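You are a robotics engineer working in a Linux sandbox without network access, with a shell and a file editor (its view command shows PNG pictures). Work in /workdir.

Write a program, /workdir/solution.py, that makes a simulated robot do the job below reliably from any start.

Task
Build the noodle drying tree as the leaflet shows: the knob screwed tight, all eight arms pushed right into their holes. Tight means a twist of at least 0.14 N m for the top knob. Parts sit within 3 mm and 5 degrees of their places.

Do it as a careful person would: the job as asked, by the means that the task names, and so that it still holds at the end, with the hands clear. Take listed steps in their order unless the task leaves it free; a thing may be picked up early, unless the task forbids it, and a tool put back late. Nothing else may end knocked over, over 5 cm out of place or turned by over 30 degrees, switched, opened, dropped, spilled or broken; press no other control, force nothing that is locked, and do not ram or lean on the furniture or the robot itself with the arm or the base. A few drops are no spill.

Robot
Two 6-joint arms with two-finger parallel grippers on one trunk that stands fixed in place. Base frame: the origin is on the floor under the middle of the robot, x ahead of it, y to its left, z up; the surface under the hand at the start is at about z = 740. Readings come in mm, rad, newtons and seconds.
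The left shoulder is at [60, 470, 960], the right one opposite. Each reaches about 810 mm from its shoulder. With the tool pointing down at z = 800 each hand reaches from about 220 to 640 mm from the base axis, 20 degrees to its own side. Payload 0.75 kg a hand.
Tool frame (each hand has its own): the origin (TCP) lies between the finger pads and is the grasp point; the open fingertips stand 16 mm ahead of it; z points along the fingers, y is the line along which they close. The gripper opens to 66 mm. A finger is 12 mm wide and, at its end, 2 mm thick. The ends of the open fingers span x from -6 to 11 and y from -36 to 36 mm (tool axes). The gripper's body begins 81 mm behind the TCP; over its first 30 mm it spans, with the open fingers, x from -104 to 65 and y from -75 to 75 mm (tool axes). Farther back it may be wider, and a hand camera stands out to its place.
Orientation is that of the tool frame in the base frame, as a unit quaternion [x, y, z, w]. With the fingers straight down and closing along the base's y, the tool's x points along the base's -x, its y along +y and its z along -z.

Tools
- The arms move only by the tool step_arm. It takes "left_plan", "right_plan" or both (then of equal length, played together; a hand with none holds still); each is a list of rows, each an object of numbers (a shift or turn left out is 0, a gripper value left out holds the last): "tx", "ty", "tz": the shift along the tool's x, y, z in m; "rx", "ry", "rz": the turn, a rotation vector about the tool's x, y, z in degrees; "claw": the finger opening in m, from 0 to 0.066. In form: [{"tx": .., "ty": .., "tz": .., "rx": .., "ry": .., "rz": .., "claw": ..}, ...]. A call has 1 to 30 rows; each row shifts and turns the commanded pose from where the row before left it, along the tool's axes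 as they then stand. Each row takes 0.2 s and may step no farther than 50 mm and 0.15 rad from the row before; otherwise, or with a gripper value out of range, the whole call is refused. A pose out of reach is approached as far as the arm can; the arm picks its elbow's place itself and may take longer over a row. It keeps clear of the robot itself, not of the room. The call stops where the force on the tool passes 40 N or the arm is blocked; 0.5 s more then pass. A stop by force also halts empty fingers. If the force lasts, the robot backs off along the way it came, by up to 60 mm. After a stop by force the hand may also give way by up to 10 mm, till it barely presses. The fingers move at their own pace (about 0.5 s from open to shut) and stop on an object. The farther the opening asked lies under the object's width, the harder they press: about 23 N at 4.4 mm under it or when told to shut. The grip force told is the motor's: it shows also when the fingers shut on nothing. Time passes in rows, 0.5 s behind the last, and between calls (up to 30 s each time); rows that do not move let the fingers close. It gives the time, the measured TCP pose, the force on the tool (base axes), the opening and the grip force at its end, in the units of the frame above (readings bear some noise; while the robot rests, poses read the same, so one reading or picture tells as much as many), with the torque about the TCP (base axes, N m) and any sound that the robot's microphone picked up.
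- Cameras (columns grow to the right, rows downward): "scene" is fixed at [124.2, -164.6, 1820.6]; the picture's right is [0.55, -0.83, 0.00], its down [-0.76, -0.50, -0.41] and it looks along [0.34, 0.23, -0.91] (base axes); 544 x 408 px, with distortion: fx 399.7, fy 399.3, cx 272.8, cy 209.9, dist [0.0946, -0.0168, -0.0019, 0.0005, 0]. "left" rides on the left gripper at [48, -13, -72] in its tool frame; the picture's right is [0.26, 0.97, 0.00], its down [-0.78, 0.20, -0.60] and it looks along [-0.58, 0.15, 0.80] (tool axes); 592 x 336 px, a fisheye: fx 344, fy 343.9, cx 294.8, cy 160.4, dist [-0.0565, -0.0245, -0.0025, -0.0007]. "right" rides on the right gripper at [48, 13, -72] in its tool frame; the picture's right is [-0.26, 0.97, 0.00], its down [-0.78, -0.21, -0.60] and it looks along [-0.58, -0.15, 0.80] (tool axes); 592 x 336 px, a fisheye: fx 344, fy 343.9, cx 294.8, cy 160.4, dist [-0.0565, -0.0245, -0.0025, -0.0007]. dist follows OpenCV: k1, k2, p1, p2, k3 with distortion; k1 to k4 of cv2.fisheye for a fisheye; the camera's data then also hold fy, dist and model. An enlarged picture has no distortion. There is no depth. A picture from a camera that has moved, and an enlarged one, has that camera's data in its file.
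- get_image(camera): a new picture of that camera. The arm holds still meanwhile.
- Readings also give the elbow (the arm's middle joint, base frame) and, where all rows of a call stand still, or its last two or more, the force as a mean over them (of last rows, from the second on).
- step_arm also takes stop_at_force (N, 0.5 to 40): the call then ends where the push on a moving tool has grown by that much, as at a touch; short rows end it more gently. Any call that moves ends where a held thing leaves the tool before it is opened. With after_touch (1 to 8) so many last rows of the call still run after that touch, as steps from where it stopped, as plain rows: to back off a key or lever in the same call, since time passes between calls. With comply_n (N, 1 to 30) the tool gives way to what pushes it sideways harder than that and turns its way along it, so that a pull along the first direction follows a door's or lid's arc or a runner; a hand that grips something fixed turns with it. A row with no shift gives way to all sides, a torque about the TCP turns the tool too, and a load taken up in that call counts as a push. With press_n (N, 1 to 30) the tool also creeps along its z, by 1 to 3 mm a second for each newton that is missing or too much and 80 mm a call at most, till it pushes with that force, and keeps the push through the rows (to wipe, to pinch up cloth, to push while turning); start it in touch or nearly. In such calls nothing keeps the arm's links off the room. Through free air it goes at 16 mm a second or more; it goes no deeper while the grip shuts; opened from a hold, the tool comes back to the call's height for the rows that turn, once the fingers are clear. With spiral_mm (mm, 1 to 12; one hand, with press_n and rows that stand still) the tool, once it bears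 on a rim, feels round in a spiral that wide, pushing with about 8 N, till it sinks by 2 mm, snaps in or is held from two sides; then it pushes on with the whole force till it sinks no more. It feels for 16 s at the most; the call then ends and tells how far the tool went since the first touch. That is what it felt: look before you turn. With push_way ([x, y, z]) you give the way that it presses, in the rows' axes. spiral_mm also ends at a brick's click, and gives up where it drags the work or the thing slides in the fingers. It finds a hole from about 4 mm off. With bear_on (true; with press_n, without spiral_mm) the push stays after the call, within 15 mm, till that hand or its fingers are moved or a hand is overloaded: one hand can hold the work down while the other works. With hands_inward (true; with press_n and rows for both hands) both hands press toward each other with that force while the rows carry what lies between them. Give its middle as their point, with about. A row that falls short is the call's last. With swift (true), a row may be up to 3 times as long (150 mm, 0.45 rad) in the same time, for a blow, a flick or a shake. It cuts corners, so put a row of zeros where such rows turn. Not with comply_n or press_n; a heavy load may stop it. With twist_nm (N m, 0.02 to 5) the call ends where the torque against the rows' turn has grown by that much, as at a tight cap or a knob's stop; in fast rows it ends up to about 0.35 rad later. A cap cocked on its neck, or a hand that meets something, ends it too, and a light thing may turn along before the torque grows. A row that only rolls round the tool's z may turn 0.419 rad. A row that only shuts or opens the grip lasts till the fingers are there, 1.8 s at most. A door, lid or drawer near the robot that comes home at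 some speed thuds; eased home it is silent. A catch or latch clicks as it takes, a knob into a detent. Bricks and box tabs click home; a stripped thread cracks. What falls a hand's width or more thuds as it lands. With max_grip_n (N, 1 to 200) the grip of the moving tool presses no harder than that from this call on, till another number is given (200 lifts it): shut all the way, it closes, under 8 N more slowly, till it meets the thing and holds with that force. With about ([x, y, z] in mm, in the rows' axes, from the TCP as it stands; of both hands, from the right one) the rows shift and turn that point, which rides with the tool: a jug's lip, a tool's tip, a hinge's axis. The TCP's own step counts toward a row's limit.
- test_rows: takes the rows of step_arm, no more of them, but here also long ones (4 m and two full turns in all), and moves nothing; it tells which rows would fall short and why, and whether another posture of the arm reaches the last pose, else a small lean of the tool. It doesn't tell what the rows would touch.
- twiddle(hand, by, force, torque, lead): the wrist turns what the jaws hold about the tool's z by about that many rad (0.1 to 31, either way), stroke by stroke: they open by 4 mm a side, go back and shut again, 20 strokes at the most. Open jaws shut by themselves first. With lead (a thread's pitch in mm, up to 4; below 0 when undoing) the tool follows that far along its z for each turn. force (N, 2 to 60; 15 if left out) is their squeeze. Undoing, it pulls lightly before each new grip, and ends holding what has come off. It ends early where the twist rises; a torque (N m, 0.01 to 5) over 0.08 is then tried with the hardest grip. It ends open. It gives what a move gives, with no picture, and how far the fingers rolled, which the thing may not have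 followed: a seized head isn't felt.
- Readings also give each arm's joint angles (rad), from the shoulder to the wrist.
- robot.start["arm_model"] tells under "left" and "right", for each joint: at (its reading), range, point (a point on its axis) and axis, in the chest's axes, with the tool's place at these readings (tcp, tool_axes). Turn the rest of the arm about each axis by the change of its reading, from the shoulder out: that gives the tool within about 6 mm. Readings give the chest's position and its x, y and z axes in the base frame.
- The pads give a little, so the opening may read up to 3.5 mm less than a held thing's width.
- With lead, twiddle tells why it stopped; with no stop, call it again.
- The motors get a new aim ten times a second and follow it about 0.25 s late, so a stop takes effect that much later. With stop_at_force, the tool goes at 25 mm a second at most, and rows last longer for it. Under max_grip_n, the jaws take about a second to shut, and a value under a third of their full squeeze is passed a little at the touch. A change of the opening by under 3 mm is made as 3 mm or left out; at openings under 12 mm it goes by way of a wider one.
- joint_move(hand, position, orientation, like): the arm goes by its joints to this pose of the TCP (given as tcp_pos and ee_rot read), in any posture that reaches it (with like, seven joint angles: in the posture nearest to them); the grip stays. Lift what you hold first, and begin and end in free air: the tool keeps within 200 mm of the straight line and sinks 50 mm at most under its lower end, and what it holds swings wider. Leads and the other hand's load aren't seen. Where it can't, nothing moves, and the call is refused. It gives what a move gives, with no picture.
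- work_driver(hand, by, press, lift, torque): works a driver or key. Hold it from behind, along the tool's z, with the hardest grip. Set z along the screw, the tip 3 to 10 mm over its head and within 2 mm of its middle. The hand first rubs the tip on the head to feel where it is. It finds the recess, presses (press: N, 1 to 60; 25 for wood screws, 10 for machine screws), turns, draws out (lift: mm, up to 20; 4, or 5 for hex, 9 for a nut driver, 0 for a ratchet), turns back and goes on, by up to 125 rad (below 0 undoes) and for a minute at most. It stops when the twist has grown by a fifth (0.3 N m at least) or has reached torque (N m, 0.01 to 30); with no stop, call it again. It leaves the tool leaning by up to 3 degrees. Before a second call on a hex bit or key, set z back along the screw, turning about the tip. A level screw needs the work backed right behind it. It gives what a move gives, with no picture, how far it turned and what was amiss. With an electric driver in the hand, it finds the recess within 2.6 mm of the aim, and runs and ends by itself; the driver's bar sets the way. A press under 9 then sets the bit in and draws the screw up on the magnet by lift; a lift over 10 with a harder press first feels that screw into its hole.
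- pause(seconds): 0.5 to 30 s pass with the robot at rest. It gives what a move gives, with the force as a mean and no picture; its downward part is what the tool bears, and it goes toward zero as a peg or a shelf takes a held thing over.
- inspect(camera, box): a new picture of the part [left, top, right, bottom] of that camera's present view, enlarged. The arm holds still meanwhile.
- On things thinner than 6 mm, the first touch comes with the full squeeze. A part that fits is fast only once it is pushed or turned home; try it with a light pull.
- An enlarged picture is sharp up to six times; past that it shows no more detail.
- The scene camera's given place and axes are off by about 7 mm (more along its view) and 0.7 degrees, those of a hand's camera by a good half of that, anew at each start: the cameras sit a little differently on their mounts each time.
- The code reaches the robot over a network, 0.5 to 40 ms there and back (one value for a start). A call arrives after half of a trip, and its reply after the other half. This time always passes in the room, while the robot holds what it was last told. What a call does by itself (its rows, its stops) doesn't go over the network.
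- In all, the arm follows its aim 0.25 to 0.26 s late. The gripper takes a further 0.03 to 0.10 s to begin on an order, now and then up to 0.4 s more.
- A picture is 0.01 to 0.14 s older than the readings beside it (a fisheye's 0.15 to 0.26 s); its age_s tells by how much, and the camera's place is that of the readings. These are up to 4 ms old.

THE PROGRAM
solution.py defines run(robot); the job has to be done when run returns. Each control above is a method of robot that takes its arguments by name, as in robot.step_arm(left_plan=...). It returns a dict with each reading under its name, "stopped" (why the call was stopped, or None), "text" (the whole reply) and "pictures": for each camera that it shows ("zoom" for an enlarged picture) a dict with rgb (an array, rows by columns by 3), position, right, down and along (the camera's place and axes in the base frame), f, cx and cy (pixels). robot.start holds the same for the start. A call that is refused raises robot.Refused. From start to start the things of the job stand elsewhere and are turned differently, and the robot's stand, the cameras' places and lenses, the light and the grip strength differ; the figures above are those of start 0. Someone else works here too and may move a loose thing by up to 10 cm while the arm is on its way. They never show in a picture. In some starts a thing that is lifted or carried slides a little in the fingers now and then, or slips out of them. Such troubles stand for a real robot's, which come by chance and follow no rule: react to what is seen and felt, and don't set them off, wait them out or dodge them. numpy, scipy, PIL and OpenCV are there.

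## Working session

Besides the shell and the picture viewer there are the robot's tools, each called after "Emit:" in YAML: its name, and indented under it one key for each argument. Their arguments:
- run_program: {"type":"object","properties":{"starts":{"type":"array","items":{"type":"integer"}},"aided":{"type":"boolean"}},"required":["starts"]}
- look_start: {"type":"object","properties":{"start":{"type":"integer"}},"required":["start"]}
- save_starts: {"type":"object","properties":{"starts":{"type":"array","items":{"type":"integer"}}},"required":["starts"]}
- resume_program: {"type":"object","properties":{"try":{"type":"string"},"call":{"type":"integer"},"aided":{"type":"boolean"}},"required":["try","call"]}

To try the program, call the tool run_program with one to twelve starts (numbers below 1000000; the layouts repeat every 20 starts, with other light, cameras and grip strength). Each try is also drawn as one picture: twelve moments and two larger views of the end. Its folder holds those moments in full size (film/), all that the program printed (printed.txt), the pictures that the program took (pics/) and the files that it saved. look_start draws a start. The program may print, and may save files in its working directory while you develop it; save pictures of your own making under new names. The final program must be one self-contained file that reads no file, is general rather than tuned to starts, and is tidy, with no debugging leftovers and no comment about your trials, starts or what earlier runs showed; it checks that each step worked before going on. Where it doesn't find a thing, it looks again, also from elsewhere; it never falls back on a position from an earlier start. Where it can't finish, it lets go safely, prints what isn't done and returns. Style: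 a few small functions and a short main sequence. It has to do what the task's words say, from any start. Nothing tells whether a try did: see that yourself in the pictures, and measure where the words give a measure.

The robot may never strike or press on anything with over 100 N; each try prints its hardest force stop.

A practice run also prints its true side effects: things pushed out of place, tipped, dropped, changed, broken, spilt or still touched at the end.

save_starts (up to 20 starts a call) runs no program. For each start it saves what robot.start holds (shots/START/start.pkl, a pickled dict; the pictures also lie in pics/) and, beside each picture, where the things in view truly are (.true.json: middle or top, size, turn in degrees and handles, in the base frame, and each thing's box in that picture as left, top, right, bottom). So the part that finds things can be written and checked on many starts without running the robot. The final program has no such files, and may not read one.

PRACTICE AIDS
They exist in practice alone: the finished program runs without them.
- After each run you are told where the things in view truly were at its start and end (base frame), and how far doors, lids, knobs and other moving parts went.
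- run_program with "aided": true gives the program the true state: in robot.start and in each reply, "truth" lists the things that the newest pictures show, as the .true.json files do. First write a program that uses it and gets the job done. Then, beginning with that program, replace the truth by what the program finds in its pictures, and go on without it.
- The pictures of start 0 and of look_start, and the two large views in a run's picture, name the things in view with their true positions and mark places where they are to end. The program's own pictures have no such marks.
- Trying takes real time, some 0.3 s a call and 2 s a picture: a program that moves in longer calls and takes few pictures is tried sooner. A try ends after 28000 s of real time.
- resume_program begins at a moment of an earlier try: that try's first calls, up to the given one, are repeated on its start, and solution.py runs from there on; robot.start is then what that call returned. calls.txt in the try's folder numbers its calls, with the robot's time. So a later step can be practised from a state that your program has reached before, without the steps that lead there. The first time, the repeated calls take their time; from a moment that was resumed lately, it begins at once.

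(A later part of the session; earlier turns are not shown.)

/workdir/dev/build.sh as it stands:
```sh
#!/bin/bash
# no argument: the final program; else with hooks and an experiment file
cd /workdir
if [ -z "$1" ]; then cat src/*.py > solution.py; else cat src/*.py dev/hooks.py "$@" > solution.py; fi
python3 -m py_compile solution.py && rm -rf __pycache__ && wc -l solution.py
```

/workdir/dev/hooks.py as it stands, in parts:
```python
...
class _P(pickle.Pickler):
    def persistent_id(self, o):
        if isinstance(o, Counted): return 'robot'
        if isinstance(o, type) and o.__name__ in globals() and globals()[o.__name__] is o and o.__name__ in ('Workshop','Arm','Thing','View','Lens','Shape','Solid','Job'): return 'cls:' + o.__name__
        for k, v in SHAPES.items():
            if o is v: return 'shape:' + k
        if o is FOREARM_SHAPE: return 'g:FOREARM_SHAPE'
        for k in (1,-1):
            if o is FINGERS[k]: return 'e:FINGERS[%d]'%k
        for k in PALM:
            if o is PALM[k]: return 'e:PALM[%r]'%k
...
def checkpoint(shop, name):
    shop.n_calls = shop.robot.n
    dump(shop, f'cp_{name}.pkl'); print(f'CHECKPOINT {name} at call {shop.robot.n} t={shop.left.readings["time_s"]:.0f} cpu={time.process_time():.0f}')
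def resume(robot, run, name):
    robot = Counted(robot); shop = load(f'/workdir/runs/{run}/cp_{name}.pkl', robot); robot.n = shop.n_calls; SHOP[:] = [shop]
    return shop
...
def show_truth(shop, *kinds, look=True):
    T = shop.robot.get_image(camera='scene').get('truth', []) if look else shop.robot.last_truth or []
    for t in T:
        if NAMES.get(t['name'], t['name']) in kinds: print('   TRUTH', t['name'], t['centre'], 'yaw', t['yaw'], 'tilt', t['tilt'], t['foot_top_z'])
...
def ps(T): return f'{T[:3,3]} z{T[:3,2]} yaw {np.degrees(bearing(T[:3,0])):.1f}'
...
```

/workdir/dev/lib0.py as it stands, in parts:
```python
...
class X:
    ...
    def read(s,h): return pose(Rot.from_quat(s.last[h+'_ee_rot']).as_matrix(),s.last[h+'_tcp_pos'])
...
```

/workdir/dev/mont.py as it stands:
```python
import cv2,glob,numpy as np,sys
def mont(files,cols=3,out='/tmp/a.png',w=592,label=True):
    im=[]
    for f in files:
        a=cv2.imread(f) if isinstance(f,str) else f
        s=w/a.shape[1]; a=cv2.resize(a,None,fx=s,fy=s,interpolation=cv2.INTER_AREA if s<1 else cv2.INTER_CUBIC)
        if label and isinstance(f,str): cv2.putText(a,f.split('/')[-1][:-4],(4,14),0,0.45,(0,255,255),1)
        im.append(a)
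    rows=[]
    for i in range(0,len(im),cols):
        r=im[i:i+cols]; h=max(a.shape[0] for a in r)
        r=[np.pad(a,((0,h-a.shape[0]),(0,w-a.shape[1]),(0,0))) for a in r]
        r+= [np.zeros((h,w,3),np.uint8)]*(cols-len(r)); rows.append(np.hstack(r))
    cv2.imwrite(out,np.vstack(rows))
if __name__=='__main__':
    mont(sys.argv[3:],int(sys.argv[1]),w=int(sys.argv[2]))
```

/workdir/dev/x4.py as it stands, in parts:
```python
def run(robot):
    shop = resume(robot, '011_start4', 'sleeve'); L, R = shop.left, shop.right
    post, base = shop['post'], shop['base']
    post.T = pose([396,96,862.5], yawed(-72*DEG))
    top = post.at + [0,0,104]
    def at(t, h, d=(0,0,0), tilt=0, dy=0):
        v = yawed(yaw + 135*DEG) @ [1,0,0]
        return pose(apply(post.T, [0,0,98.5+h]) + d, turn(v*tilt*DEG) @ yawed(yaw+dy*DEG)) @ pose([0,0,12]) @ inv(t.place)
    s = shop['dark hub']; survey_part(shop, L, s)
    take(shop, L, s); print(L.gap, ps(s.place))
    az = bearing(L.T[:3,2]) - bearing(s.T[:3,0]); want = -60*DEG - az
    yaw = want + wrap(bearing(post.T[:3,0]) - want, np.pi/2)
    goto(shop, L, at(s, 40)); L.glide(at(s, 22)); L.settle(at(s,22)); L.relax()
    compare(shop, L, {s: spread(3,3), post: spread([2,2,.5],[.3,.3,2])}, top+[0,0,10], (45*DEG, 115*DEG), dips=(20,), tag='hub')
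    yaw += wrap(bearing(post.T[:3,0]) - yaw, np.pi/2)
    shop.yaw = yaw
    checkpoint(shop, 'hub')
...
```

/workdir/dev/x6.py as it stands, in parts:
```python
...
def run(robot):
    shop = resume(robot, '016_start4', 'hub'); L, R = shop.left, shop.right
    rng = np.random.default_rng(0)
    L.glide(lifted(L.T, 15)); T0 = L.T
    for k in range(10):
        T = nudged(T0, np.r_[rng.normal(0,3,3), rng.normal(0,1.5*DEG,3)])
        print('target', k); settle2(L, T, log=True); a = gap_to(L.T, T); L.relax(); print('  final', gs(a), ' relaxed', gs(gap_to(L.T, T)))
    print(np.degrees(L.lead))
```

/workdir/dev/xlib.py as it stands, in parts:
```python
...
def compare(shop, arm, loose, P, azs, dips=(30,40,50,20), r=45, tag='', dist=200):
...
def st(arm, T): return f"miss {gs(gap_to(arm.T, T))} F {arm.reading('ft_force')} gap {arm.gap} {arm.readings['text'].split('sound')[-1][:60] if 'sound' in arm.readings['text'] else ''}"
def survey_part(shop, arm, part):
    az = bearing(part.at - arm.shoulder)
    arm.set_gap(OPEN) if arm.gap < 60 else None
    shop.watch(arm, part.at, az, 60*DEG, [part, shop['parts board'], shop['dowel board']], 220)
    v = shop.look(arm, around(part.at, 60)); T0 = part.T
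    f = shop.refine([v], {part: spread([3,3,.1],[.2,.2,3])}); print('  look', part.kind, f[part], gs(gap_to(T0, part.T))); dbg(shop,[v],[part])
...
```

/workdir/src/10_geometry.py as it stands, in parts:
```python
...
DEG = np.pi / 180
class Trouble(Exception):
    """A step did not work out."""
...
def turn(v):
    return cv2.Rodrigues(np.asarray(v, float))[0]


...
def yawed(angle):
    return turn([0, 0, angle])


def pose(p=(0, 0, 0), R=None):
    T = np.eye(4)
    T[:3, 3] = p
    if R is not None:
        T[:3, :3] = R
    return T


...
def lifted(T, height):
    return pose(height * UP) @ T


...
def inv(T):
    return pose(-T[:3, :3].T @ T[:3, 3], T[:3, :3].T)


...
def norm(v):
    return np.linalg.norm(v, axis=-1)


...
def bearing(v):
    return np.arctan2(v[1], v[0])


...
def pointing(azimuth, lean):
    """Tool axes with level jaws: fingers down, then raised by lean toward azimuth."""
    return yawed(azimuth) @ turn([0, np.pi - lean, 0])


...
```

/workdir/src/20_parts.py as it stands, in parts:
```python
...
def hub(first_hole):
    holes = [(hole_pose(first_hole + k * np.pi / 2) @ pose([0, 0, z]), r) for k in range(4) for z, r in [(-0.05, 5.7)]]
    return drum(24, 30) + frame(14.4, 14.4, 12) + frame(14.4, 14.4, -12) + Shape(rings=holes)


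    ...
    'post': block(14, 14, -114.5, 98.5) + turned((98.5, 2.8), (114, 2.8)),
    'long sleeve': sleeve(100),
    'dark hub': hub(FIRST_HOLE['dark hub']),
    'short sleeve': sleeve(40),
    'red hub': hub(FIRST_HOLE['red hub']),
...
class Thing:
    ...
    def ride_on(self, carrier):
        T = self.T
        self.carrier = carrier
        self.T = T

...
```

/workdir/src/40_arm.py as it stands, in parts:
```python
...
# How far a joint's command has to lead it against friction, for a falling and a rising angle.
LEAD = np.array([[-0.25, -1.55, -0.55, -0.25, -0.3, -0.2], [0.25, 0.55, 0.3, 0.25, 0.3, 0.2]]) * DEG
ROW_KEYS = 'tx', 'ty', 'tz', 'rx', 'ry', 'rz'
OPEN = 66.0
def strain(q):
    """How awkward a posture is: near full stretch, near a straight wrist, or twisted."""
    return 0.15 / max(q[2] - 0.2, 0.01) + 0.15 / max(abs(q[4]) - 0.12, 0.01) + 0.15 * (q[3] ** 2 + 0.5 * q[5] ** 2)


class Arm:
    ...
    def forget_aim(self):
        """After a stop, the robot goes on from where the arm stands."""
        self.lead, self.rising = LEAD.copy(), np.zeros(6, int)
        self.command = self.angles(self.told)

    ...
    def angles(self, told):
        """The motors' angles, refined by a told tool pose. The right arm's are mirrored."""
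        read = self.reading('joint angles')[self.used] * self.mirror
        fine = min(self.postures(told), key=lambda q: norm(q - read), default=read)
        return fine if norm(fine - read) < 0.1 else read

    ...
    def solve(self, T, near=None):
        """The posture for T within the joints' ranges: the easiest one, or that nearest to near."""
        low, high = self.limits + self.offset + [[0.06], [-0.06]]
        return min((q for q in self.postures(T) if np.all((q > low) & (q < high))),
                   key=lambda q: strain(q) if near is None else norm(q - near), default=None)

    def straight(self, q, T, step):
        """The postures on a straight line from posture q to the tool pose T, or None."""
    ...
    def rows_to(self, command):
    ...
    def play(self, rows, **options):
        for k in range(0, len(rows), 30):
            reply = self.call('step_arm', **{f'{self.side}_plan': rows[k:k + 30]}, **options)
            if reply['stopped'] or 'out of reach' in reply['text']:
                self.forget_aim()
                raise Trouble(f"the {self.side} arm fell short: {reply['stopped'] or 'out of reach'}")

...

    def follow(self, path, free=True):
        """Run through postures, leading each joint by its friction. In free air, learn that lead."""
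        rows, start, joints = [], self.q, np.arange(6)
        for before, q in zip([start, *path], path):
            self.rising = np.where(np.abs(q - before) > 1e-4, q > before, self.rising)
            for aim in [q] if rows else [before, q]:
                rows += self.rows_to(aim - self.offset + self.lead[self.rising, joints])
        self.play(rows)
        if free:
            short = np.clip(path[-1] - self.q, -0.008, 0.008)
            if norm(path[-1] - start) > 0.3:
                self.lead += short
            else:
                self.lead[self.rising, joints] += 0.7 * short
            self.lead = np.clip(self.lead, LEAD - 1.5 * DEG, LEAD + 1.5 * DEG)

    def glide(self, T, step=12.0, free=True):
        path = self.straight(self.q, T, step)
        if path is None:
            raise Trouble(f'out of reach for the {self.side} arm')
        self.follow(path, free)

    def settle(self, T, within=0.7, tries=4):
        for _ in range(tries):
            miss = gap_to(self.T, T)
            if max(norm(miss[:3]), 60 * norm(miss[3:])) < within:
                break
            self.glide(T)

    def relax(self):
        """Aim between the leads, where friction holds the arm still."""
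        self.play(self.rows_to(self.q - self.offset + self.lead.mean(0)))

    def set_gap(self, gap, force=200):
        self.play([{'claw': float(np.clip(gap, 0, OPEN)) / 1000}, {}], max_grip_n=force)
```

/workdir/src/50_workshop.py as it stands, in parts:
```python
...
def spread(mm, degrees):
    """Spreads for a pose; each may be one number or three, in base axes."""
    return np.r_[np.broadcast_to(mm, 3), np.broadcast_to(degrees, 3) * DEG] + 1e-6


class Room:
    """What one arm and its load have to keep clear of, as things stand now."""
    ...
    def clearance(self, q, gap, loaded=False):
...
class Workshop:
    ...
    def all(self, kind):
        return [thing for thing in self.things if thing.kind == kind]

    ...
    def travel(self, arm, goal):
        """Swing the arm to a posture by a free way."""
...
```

View /tmp/a.png

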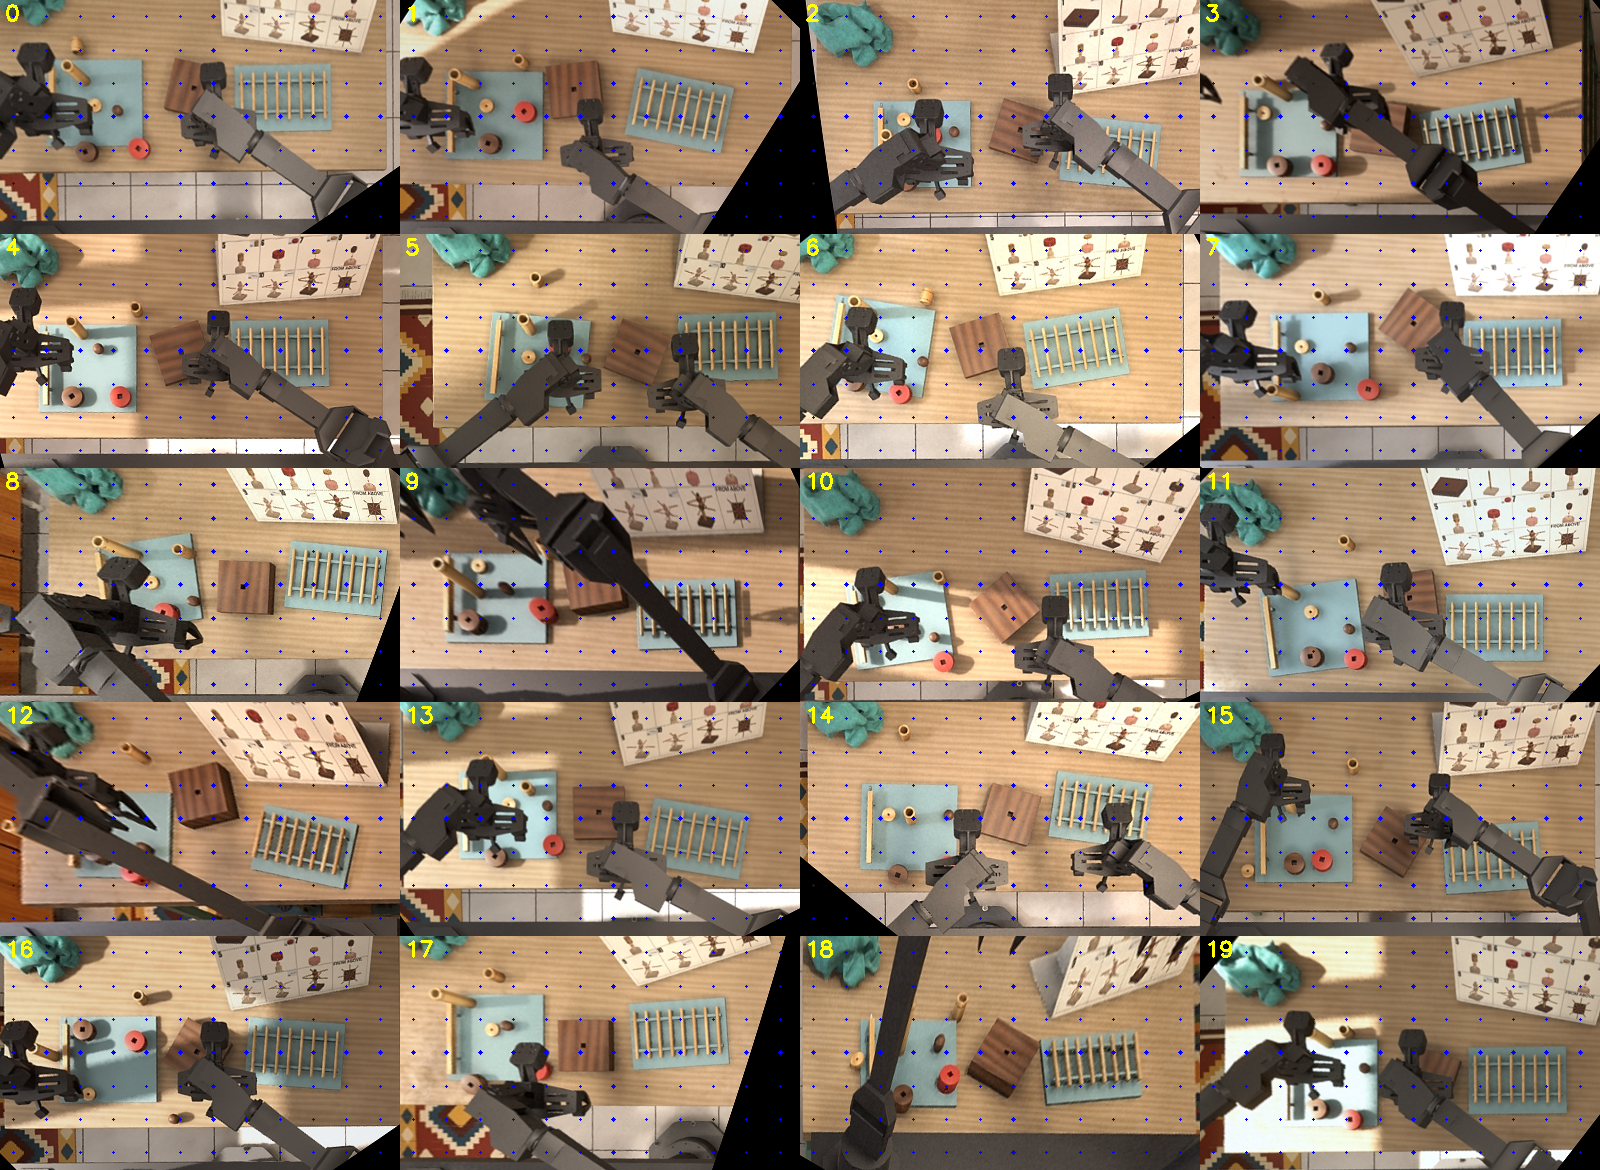

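```bash
cd /workdir; python3 - <<'E'
import re
s=open('src/40_arm.py').read()
s=s.replace("LEAD = np.array([[-0.25, -1.55, -0.55, -0.25, -0.3, -0.2], [0.25, 0.55, 0.3, 0.25, 0.3, 0.2]]) * DEG\n",
"LEAD = np.array([[-0.18, -1.6, -0.6, -0.2, -0.25, -0.18], [0.15, 0.1, 0.2, 0.2, 0.15, 0.18]]) * DEG\nLEAST_MOVE = np.array([0.04, 0.04, 0.05, 0.15, 0.1, 0.2]) * DEG\n")
s=s.replace("        self.lead, self.rising = LEAD.copy(), np.zeros(6, int)\n        self.command = self.angles(self.told)","        self.lead, self.command = LEAD.copy(), self.angles(self.told)")
a=s.index("    def follow(self"); b=s.index("    def glide(self")
s=s[:a]+'''    def follow(self, path, free=True):
        """Run through postures, leading each joint by its friction. In free air, learn that lead."""
        rows, start, joints = [], self.q, np.arange(6)
        moving = np.abs(np.array(path) - start).max(0) > LEAST_MOVE
        for before, q in zip([start, *path], path):
            rising = (q > before).astype(int)
            lead = np.where(moving, self.lead[rising, joints], self.lead.mean(0))
            for aim in [q] if rows else [before, q]:
                rows += self.rows_to(aim - self.offset + lead)
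        self.play(rows + [{}])
        if free:
            short = moving * np.clip(path[-1] - self.q, -0.008, 0.008)
            if norm(path[-1] - start) > 0.3:
                self.lead += short
            else:
                self.lead[rising, joints] += short
            self.lead = np.clip(self.lead, LEAD - 1.5 * DEG, LEAD + 1.5 * DEG)

'''+s[b:]
s=s.replace("def settle(self, T, within=0.7, tries=4):","def settle(self, T, within=0.7, tries=5):")
open('src/40_arm.py','w').write(s)
E
cat > src/60_handle.py <<'E'


# ---------------------------------------------------------------- taking and carrying

FLIP = pose(R=turn([np.pi, 0, 0]))
# Per part, in the order of preference: the hand's leans from the part's axis in degrees,
# the heights on that axis to grip at, and how far toward the fingertips it lies.
GRIPS = {
    'post': ((68, 76, 84), (-46, -34), (0, 8, 12)),
    'long sleeve': ((55, 65, 75), (20, 32), (0, 6)),
    'dark hub': ((42, 48), (5, 7, 9), (2, 6)),
    'short sleeve': ((45, 55, 65), (4, 10), (0, 6)),
    'red hub': ((25, 35, 15), (4, 6, 8), (2, 6)),
    'washer': ((20, 30, 10), (1.5, 3, 4), (11.5,)),
    'knob': ((0,), (2, 5), (8,)),
    'dowel': ((60, 70, 80, 90), (0,), (7, 12)),
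}
WIDTHS = {'post': 14, 'long sleeve': 32, 'short sleeve': 32, 'dark hub': 60, 'red hub': 60, 'washer': 38, 'knob': 29.4, 'dowel': 9}


def around(point, radius):
    return point + radius * np.r_[np.eye(3), -np.eye(3)]


def backed(T, distance):
    return T @ pose([0, 0, -distance])


class Seat:
    """A part's place on its anchor. It is reached along -z from the height hover, at any multiple of pitch degrees."""

    def __init__(self, anchor, place, hover, pitch):
        self.anchor, self.place, self.hover = anchor, place, hover
        self.spins, self.spin = np.arange(0, 360, pitch) * DEG, 0.0

    def above(self, height):
        return self.anchor.T @ self.place @ pose([0, 0, height], yawed(self.spin))

    def postures(self, arm, grip):
        """The costs, spins and hovering postures with which a part in that grip can be seated, best first."""
        options = []
        for self.spin in self.spins:
            high, low = (arm.solve(self.above(height) @ grip) for height in (self.hover, 0))
            if high is not None and low is not None:
                options.append((strain(high) + strain(low) + 2 * np.abs(high - low).max(), self.spin, high))
        return sorted(options, key=lambda option: option[0])

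    def choose(self, room, grip, gap):
        """Settle on the best spin for which the hand's way is free; returns the hovering posture or None."""
        for _, self.spin, q in self.postures(room.arm, grip)[:12]:
            path = room.arm.straight(q, self.above(0) @ grip, 25)
            if path and all(room.clearance(p, gap) > 1 for p in [q] + path):
                return q
        return None


def plan_grasp(shop, arm, part, seat, grips):
    """The best free grasp that also reaches the seat: the tool's pose in the part's frame, and the opening."""
    options, seating = [], {}
    for (i, lean), (j, height), (k, depth) in itertools.product(*map(enumerate, grips)):
        for azimuth in range(0, 360, 90 if part.kind == 'post' else 15):
            grip = pose([0, 0, height], pointing(azimuth * DEG, lean * DEG)) @ pose([-4.5, 0, -depth])
            key = i, j, k, azimuth % (360 // len(seat.spins))
            for side in (np.eye(4), FLIP)[:1 if part.kind in ('post', 'knob') else 2]:
                T = part.T @ side @ grip
                q = arm.solve(T) if T[2, 2] < -0.15 else None
                if q is not None:
                    if key not in seating:
                        seating[key] = min([option[0] for option in seat.postures(arm, grip)] + [np.inf])
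                    options.append((strain(q) + seating[key] / 2 + 0.2 * (i + j + k) + 3 * abs(T[2, 1]), key, grip, side, q))
    room, blocked = Room(shop, arm, without=[part]), set()
    for cost, key, grip, side, q in sorted(options, key=lambda option: option[0])[:250]:
        for opening in np.minimum(WIDTHS[part.kind] + np.array([16, 9]), OPEN):
            if cost < np.inf and key not in blocked and room.clearance(q, opening) > 1.5:
                path = arm.straight(q, backed(part.T @ side @ grip, 55), 14)
                if path and all(room.clearance(p, opening) > 3 for p in path):
                    if seat.choose(room, grip, WIDTHS[part.kind] + 6) is not None:
                        part.T = part.T @ side
                        return grip, opening
                    blocked.add(key)
    return None


def take(shop, arm, part, seat):
    grip, opening = plan_grasp(shop, arm, part, seat, GRIPS[part.kind])
    shop.travel(arm, arm.solve(backed(part.T @ grip, 55), arm.solve(part.T @ grip)))
    arm.set_gap(opening)
    T = part.T @ grip
    arm.glide(backed(T, 28))
    arm.settle(backed(T, 28), 1.0)
    arm.glide(T, 6)
    arm.settle(T, 0.8, 2)
    arm.set_gap(0)
    part.ride_on(arm)
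    arm.glide(lifted(arm.T, 50))


def carry(shop, arm, part, seat):
    """Bring a held part to hover over its seat."""
    q = seat.choose(Room(shop, arm), inv(part.place), arm.gap + 6)
    if q is None:
        raise Trouble(f'the {arm.side} arm cannot reach the place of the {part.kind}')
    shop.travel(arm, q)
    arm.settle(seat.above(seat.hover) @ inv(part.place), 1.5)
    arm.relax()


def release(shop, arm, part, anchor):
    """Let go of a part and back off."""
    arm.relax()
    part.ride_on(anchor)
    arm.set_gap(WIDTHS[part.kind] + 12)
    arm.glide(backed(arm.T, 45), 8)
E
cat > dev/x7.py <<'E'
STACK = {'long sleeve': (822, 50, 98.5, 15), 'dark hub': (884, 12, 98.5, 90), 'short sleeve': (916, 20, 98.5, 15), 'red hub': (948, 12, 98.5, 90), 'washer': (965.5, 4.5, 114.5, 15), 'knob': (984.5, 14.5, 114.5, 15)}
def seat_of(shop, kind):
    z, half, entry, pitch = STACK[kind]; z -= 862.5
    s = Seat(shop['post'], pose([0,0,z]), 120.5 + half - z, pitch); s.entry = entry + half - z
    return s
def lower(shop, L, part, seat, h, step=3):
    T = seat.above(h) @ inv(part.place); L.glide(T, step, free=False); print('    lower', part.kind, h, st(L, T)); return (inv(seat.above(h)) @ part.T)[2,3]
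def put(shop, L, part, seat):
    post = shop['post']
    for h in (seat.entry + 3,):
        T = seat.above(h) @ inv(part.place); L.glide(T, 6); L.settle(T, .6); print('    entry', st(L, T))
    lag = lower(shop, L, part, seat, seat.entry - 8, 1.5)
    show_truth(shop, 'post', part.kind)
    if lag > 4: return False
    h = seat.entry - 8
    while h > -2:
        h = max(h - 30, -2); lower(shop, L, part, seat, h, 5)
    release(shop, L, part, post); show_truth(shop, 'post', part.kind)
    part.T = seat.above(0)
    return True
def bring(shop, L, kind):
    part, seat, post = shop[kind], seat_of(shop, kind), shop['post']
    L.glide(lifted(L.T, 40))
    survey_part(shop, L, part); take(shop, L, part, seat); print(kind, 'gap', L.gap, ps(part.place)); carry(shop, L, part, seat)
    az = bearing(post.at - shop.right.shoulder)
    compare(shop, L, {part: spread(3,3), post: spread([2,2,.5],[.3,.3,2])}, post.at+[0,0,114], (az-25*DEG, az+45*DEG), dips=(20,), tag=kind.replace(' ','_'))
    return part, seat
def run(robot):
    shop = resume(robot, '016_start4', 'hub'); L, R = shop.left, shop.right
    post = shop['post']; shop['long sleeve'].ride_on(post)
    seat = seat_of(shop, 'dark hub'); hub = shop['dark hub']; seat.spin = np.round(bearing((inv(post.T) @ hub.T)[:3,0]) / (np.pi/2)) * np.pi/2
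    if not put(shop, L, hub, seat): return
    for kind in 'short sleeve', 'red hub', 'washer':
        part, seat = bring(shop, L, kind); shop.seat = seat; checkpoint(shop, kind.replace(' ','_'))
        if not put(shop, L, part, seat): return
    part, seat = bring(shop, L, 'knob'); shop.seat = seat; checkpoint(shop, 'knob')
E
sed -i "s/'Shape','Solid','Job')/'Shape','Solid','Job','Seat')/" dev/hooks.py
dev/build.sh dev/xlib.py dev/x7.py
```

```text
1061 solution.py
```

Emit:
resume_program:
  try: "016_start4"
  call: 156
  aided: true

```text
start 4: the program ran to its end; ended at 490 s after 155 calls; force stops 0; side effects: hw tree knob is still touched; picture: runs/019_start4/film.png
truly, at the start (base frame, mm): weighted tree base middle [475.0, 81.0, 756.0], turned -72.0 degrees; square post middle [438.0, 475.0, 765.0], turned -90.0 degrees; long sleeve middle [534.0, 373.0, 798.0], turned 19.0 degrees; dark hub middle [347.0, 398.0, 760.0], turned -56.0 degrees; short sleeve middle [603.0, 213.0, 760.0], turned -155.0 degrees; red hub middle [347.0, 259.0, 760.0], turned -84.0 degrees; thick washer middle [457.0, 528.0, 744.0], turned 23.0 degrees; dowel arm middle [478.0, -88.0, 762.0], turned 1.0 degrees; dowel arm middle [479.0, -123.0, 762.0], turned 1.0 degrees; dowel arm middle [479.0, -158.0, 762.0], turned 1.0 degrees; dowel arm middle [480.0, -193.0, 762.0], turned 1.0 degrees; dowel arm middle [481.0, -228.0, 762.0], turned 1.0 degrees; dowel arm middle [481.0, -263.0, 762.0], turned 1.0 degrees; dowel arm middle [482.0, -298.0, 762.0], turned 1.0 degrees; dowel arm middle [482.0, -333.0, 762.0], turned 1.0 degrees; top knob middle [487.0, 323.0, 762.0], turned -6.0 degrees
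truly, at the end (base frame, mm): weighted tree base middle [396.0, 96.0, 756.0], turned -72.0 degrees; square post middle [396.0, 95.0, 863.0], turned -163.0 degrees; long sleeve middle [396.0, 95.0, 822.0], turned -23.0 degrees; dark hub middle [396.0, 95.0, 884.0], turned -73.0 degrees; short sleeve middle [396.0, 95.0, 916.0], turned 48.0 degrees; red hub middle [396.0, 94.0, 948.0], turned 17.0 degrees; thick washer middle [397.0, 94.0, 965.0], turned -103.0 degrees; dowel arm middle [478.0, -88.0, 762.0], turned 1.0 degrees; dowel arm middle [479.0, -123.0, 762.0], turned 1.0 degrees; dowel arm middle [479.0, -158.0, 762.0], turned 1.0 degrees; dowel arm middle [480.0, -193.0, 762.0], turned 1.0 degrees; dowel arm middle [481.0, -228.0, 762.0], turned 1.0 degrees; dowel arm middle [481.0, -263.0, 762.0], turned 1.0 degrees; dowel arm middle [482.0, -298.0, 762.0], turned 1.0 degrees; dowel arm middle [482.0, -333.0, 762.0], turned 1.0 degrees; top knob middle [393.0, 92.0, 1000.0], turned -27.0 degrees
18.0
   holder [ 397.18   96.16 1006.1 ] observer az 34.0
   holder [ 397.38   96.26 1006.2 ] observer az 104.0
    red hub 0.42 [-1.4   2.34  2.06] [1.3  0.2  0.29] [394.94  98.3  995.37] z[-0.   -0.05  1.  ] yaw 17.8
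    post 0.52 [-2.27 -0.85  0.06] [-0.53  0.57 -0.05] [394.99  97.83 861.12] z[ 0.01 -0.02  1.  ] yaw -72.5
CHECKPOINT red_hub at call 234 t=362 cpu=4
    entry miss [-0.26 -0.05 -0.25] [ 0.1   0.07 -0.15] F [-0.9  0.2 -1.3] gap 58.8 
    lower red hub 17.0 miss [-1.28  1.32 -0.98] [0.52 0.29 0.05] F [ 0.4 -3.   4.3] gap 58.8 
   TRUTH square post [396.0, 94.0, 863.0] yaw -163.0 tilt 1 [748.0, 977.0]
   TRUTH red hub [397.0, 93.0, 964.0] yaw 17.0 tilt 0 [952.0, 976.0]
    lower red hub -2 miss [-1.12  2.13 -3.5 ] [ 0.74  0.44 -0.04] F [-5.   4.2  3.2] gap 58.8 
   TRUTH square post [396.0, 95.0, 863.0] yaw -163.0 tilt 1 [748.0, 977.0]
   TRUTH red hub [396.0, 94.0, 948.0] yaw 17.0 tilt 0 [936.0, 960.0]
  look washer 0.30371218476447137 [-1.29 -0.12  0.03] [-0.07  0.16  0.  ]
washer gap 38.4 [ 5.77  1.83 15.81] z[-0.34 -0.01 -0.94] yaw -118.0
   holder [ 394.13   93.79 1003.05] observer az 34.0
   holder [ 394.33   93.89 1003.45] observer az 104.0
    washer 0.33 [-4.44  0.34  2.43] [0.11 0.38 0.01] [390.93  95.76 989.06] z[ 0.01 -0.02  1.  ] yaw -102.7
    post 0.60 [-1.96 -0.15  3.15] [-0.01 -0.03  0.33] [393.02  97.68 864.27] z[ 0.   -0.02  1.  ] yaw -72.2
CHECKPOINT washer at call 274 t=430 cpu=6
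    entry miss [-0.39  0.09 -0.7 ] [0.07 0.19 0.36] F [ 0.4 -0.9 -0.2] gap 38.4 
    lower washer 8.0 miss [ 0.29 -0.24 -0.21] [-0.01  0.06 -0.14] F [ 1.8 -2.2  5.1] gap 38.4 
   TRUTH square post [396.0, 95.0, 863.0] yaw -163.0 tilt 1 [748.0, 977.0]
   TRUTH thick washer [395.0, 94.0, 973.0] yaw -103.0 tilt 0 [968.0, 977.0]
    lower washer -2 miss [-0.74  0.12 -2.02] [ 0.15  0.12 -0.23] F [ 2.8 -2.8  8.5] gap 38.4 
   TRUTH square post [396.0, 95.0, 863.0] yaw -163.0 tilt 0 [748.0, 977.0]
   TRUTH thick washer [397.0, 94.0, 965.0] yaw -103.0 tilt 0 [960.0, 969.0]
  look knob 0.3701866530523408 [-0.58  1.07  0.03] [-0.05  0.06  0.  ]
knob gap 28.8 [ 4.8  -0.04  9.59] z[ 0. -0. -1.] yaw 165.1
   holder [ 396.59   91.01 1008.82] observer az 35.0
   holder [ 396.69   90.61 1009.93] observer az 104.0
    knob 0.31 [-0.1  -0.51  3.31] [0.09 2.42 0.01] [ 393.     93.41 1003.68] z[ 0.04 -0.01  1.  ] yaw -27.4
    post 0.56 [ 1.48 -0.69 -0.  ] [0.02 0.1  0.06] [394.5   96.98 864.27] z[ 0.01 -0.02  1.  ] yaw -72.2
CHECKPOINT knob at call 311 t=490 cpu=7
```

```bash
cd /workdir; head -24 runs/019_start4/printed.txt; ls runs/019_start4/dbg; python3 dev/mont.py 4 480 runs/019_start4/dbg/*
```

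```text
    entry miss [0.12 0.2  0.21] [-0.37  0.33  0.2 ] F [-2.5  6.  -3.6] gap 58.2 
    lower dark hub 81.0 miss [ 0.56 -0.46  0.13] [-0.22  0.36 -0.1 ] F [ 0.3 -1.6  4.9] gap 58.2 
   TRUTH square post [396.0, 96.0, 862.0] yaw -162.0 tilt 0 [748.0, 977.0]
   TRUTH dark hub [395.0, 96.0, 963.0] yaw -72.0 tilt 0 [951.0, 976.0]
    lower dark hub 51.0 miss [ 1.04 -0.63 -0.59] [-0.18  0.24 -0.17] F [ 0.5 -2.2  4.8] gap 58.2 
    lower dark hub 21.0 miss [ 1.51 -0.02 -0.78] [0.1  0.09 0.14] F [-0.5 -2.7  3.9] gap 58.2 
    lower dark hub -2 miss [ 0.66  1.02 -3.91] [0.4  0.42 0.39] F [-1.7  1.8  8.5] gap 58.2 
   TRUTH square post [396.0, 95.0, 863.0] yaw -162.0 tilt 0 [748.0, 977.0]
   TRUTH dark hub [396.0, 94.0, 884.0] yaw -72.0 tilt 0 [872.0, 896.0]
  look short sleeve 0.5774924223649739 [ 1.45  0.74 -0.09] [-0.21 -0.26 -0.02]
short sleeve gap 29.7 [7.58 0.81 2.87] z[-0.71 -0.   -0.71] yaw 20.8
   holder [ 392.91   93.74 1007.99] observer az 34.0
   holder [ 392.81   94.04 1008.18] observer az 104.0
    short sleeve 0.55 [-0.53  1.33  1.47] [ 1.4  -0.49 -0.16] [ 394.54   97.85 1002.24] z[-0.01 -0.01  1.  ] yaw 47.5
    post 0.49 [0.94 3.43 0.19] [ 1.98 -0.09 -0.33] [397.26  98.67 861.05] z[-0.   -0.02  1.  ] yaw -72.5
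CHECKPOINT short_sleeve at call 197 t=295 cpu=3
    entry miss [ 0.41 -0.36 -0.15] [ 0.22 -0.12 -0.26] F [ 1.5 -0.7  4.2] gap 29.7 
    lower short sleeve 57.0 miss [ 1.28 -0.02  0.48] [-0.08 -0.36  0.06] F [-2.5  2.6  2. ] gap 29.7 
   TRUTH square post [395.0, 95.0, 863.0] yaw -162.0 tilt 0 [748.0, 977.0]
   TRUTH short sleeve [395.0, 95.0, 970.0] yaw 48.0 tilt 0 [950.0, 990.0]
    lower short sleeve 27.0 miss [ 0.07  0.29 -0.16] [ 0.1  -0.1  -0.04] F [ 1.5 -1.3  3.5] gap 29.7 
    lower short sleeve -2 miss [ 0.26  1.1  -4.41] [ 0.37 -0.39 -0.1 ] F [-0.3  0.4  7. ] gap 29.7 
   TRUTH square post [396.0, 95.0, 863.0] yaw -163.0 tilt 0 [748.0, 977.0]
   TRUTH short sleeve [396.0, 95.0, 916.0] yaw 48.0 tilt 0 [896.0, 936.0]
0171_0.jpg
0197_0short_sleeve.jpg
0197_1short_sleeve.jpg
0197_2short_sleeve.jpg
0210_0.jpg
0234_0red_hub.jpg
0234_1red_hub.jpg
0234_2red_hub.jpg
0250_0.jpg
0274_0washer.jpg
0274_1washer.jpg
0274_2washer.jpg
0291_0.jpg
0311_0knob.jpg
0311_1knob.jpg
0311_2knob.jpg
```

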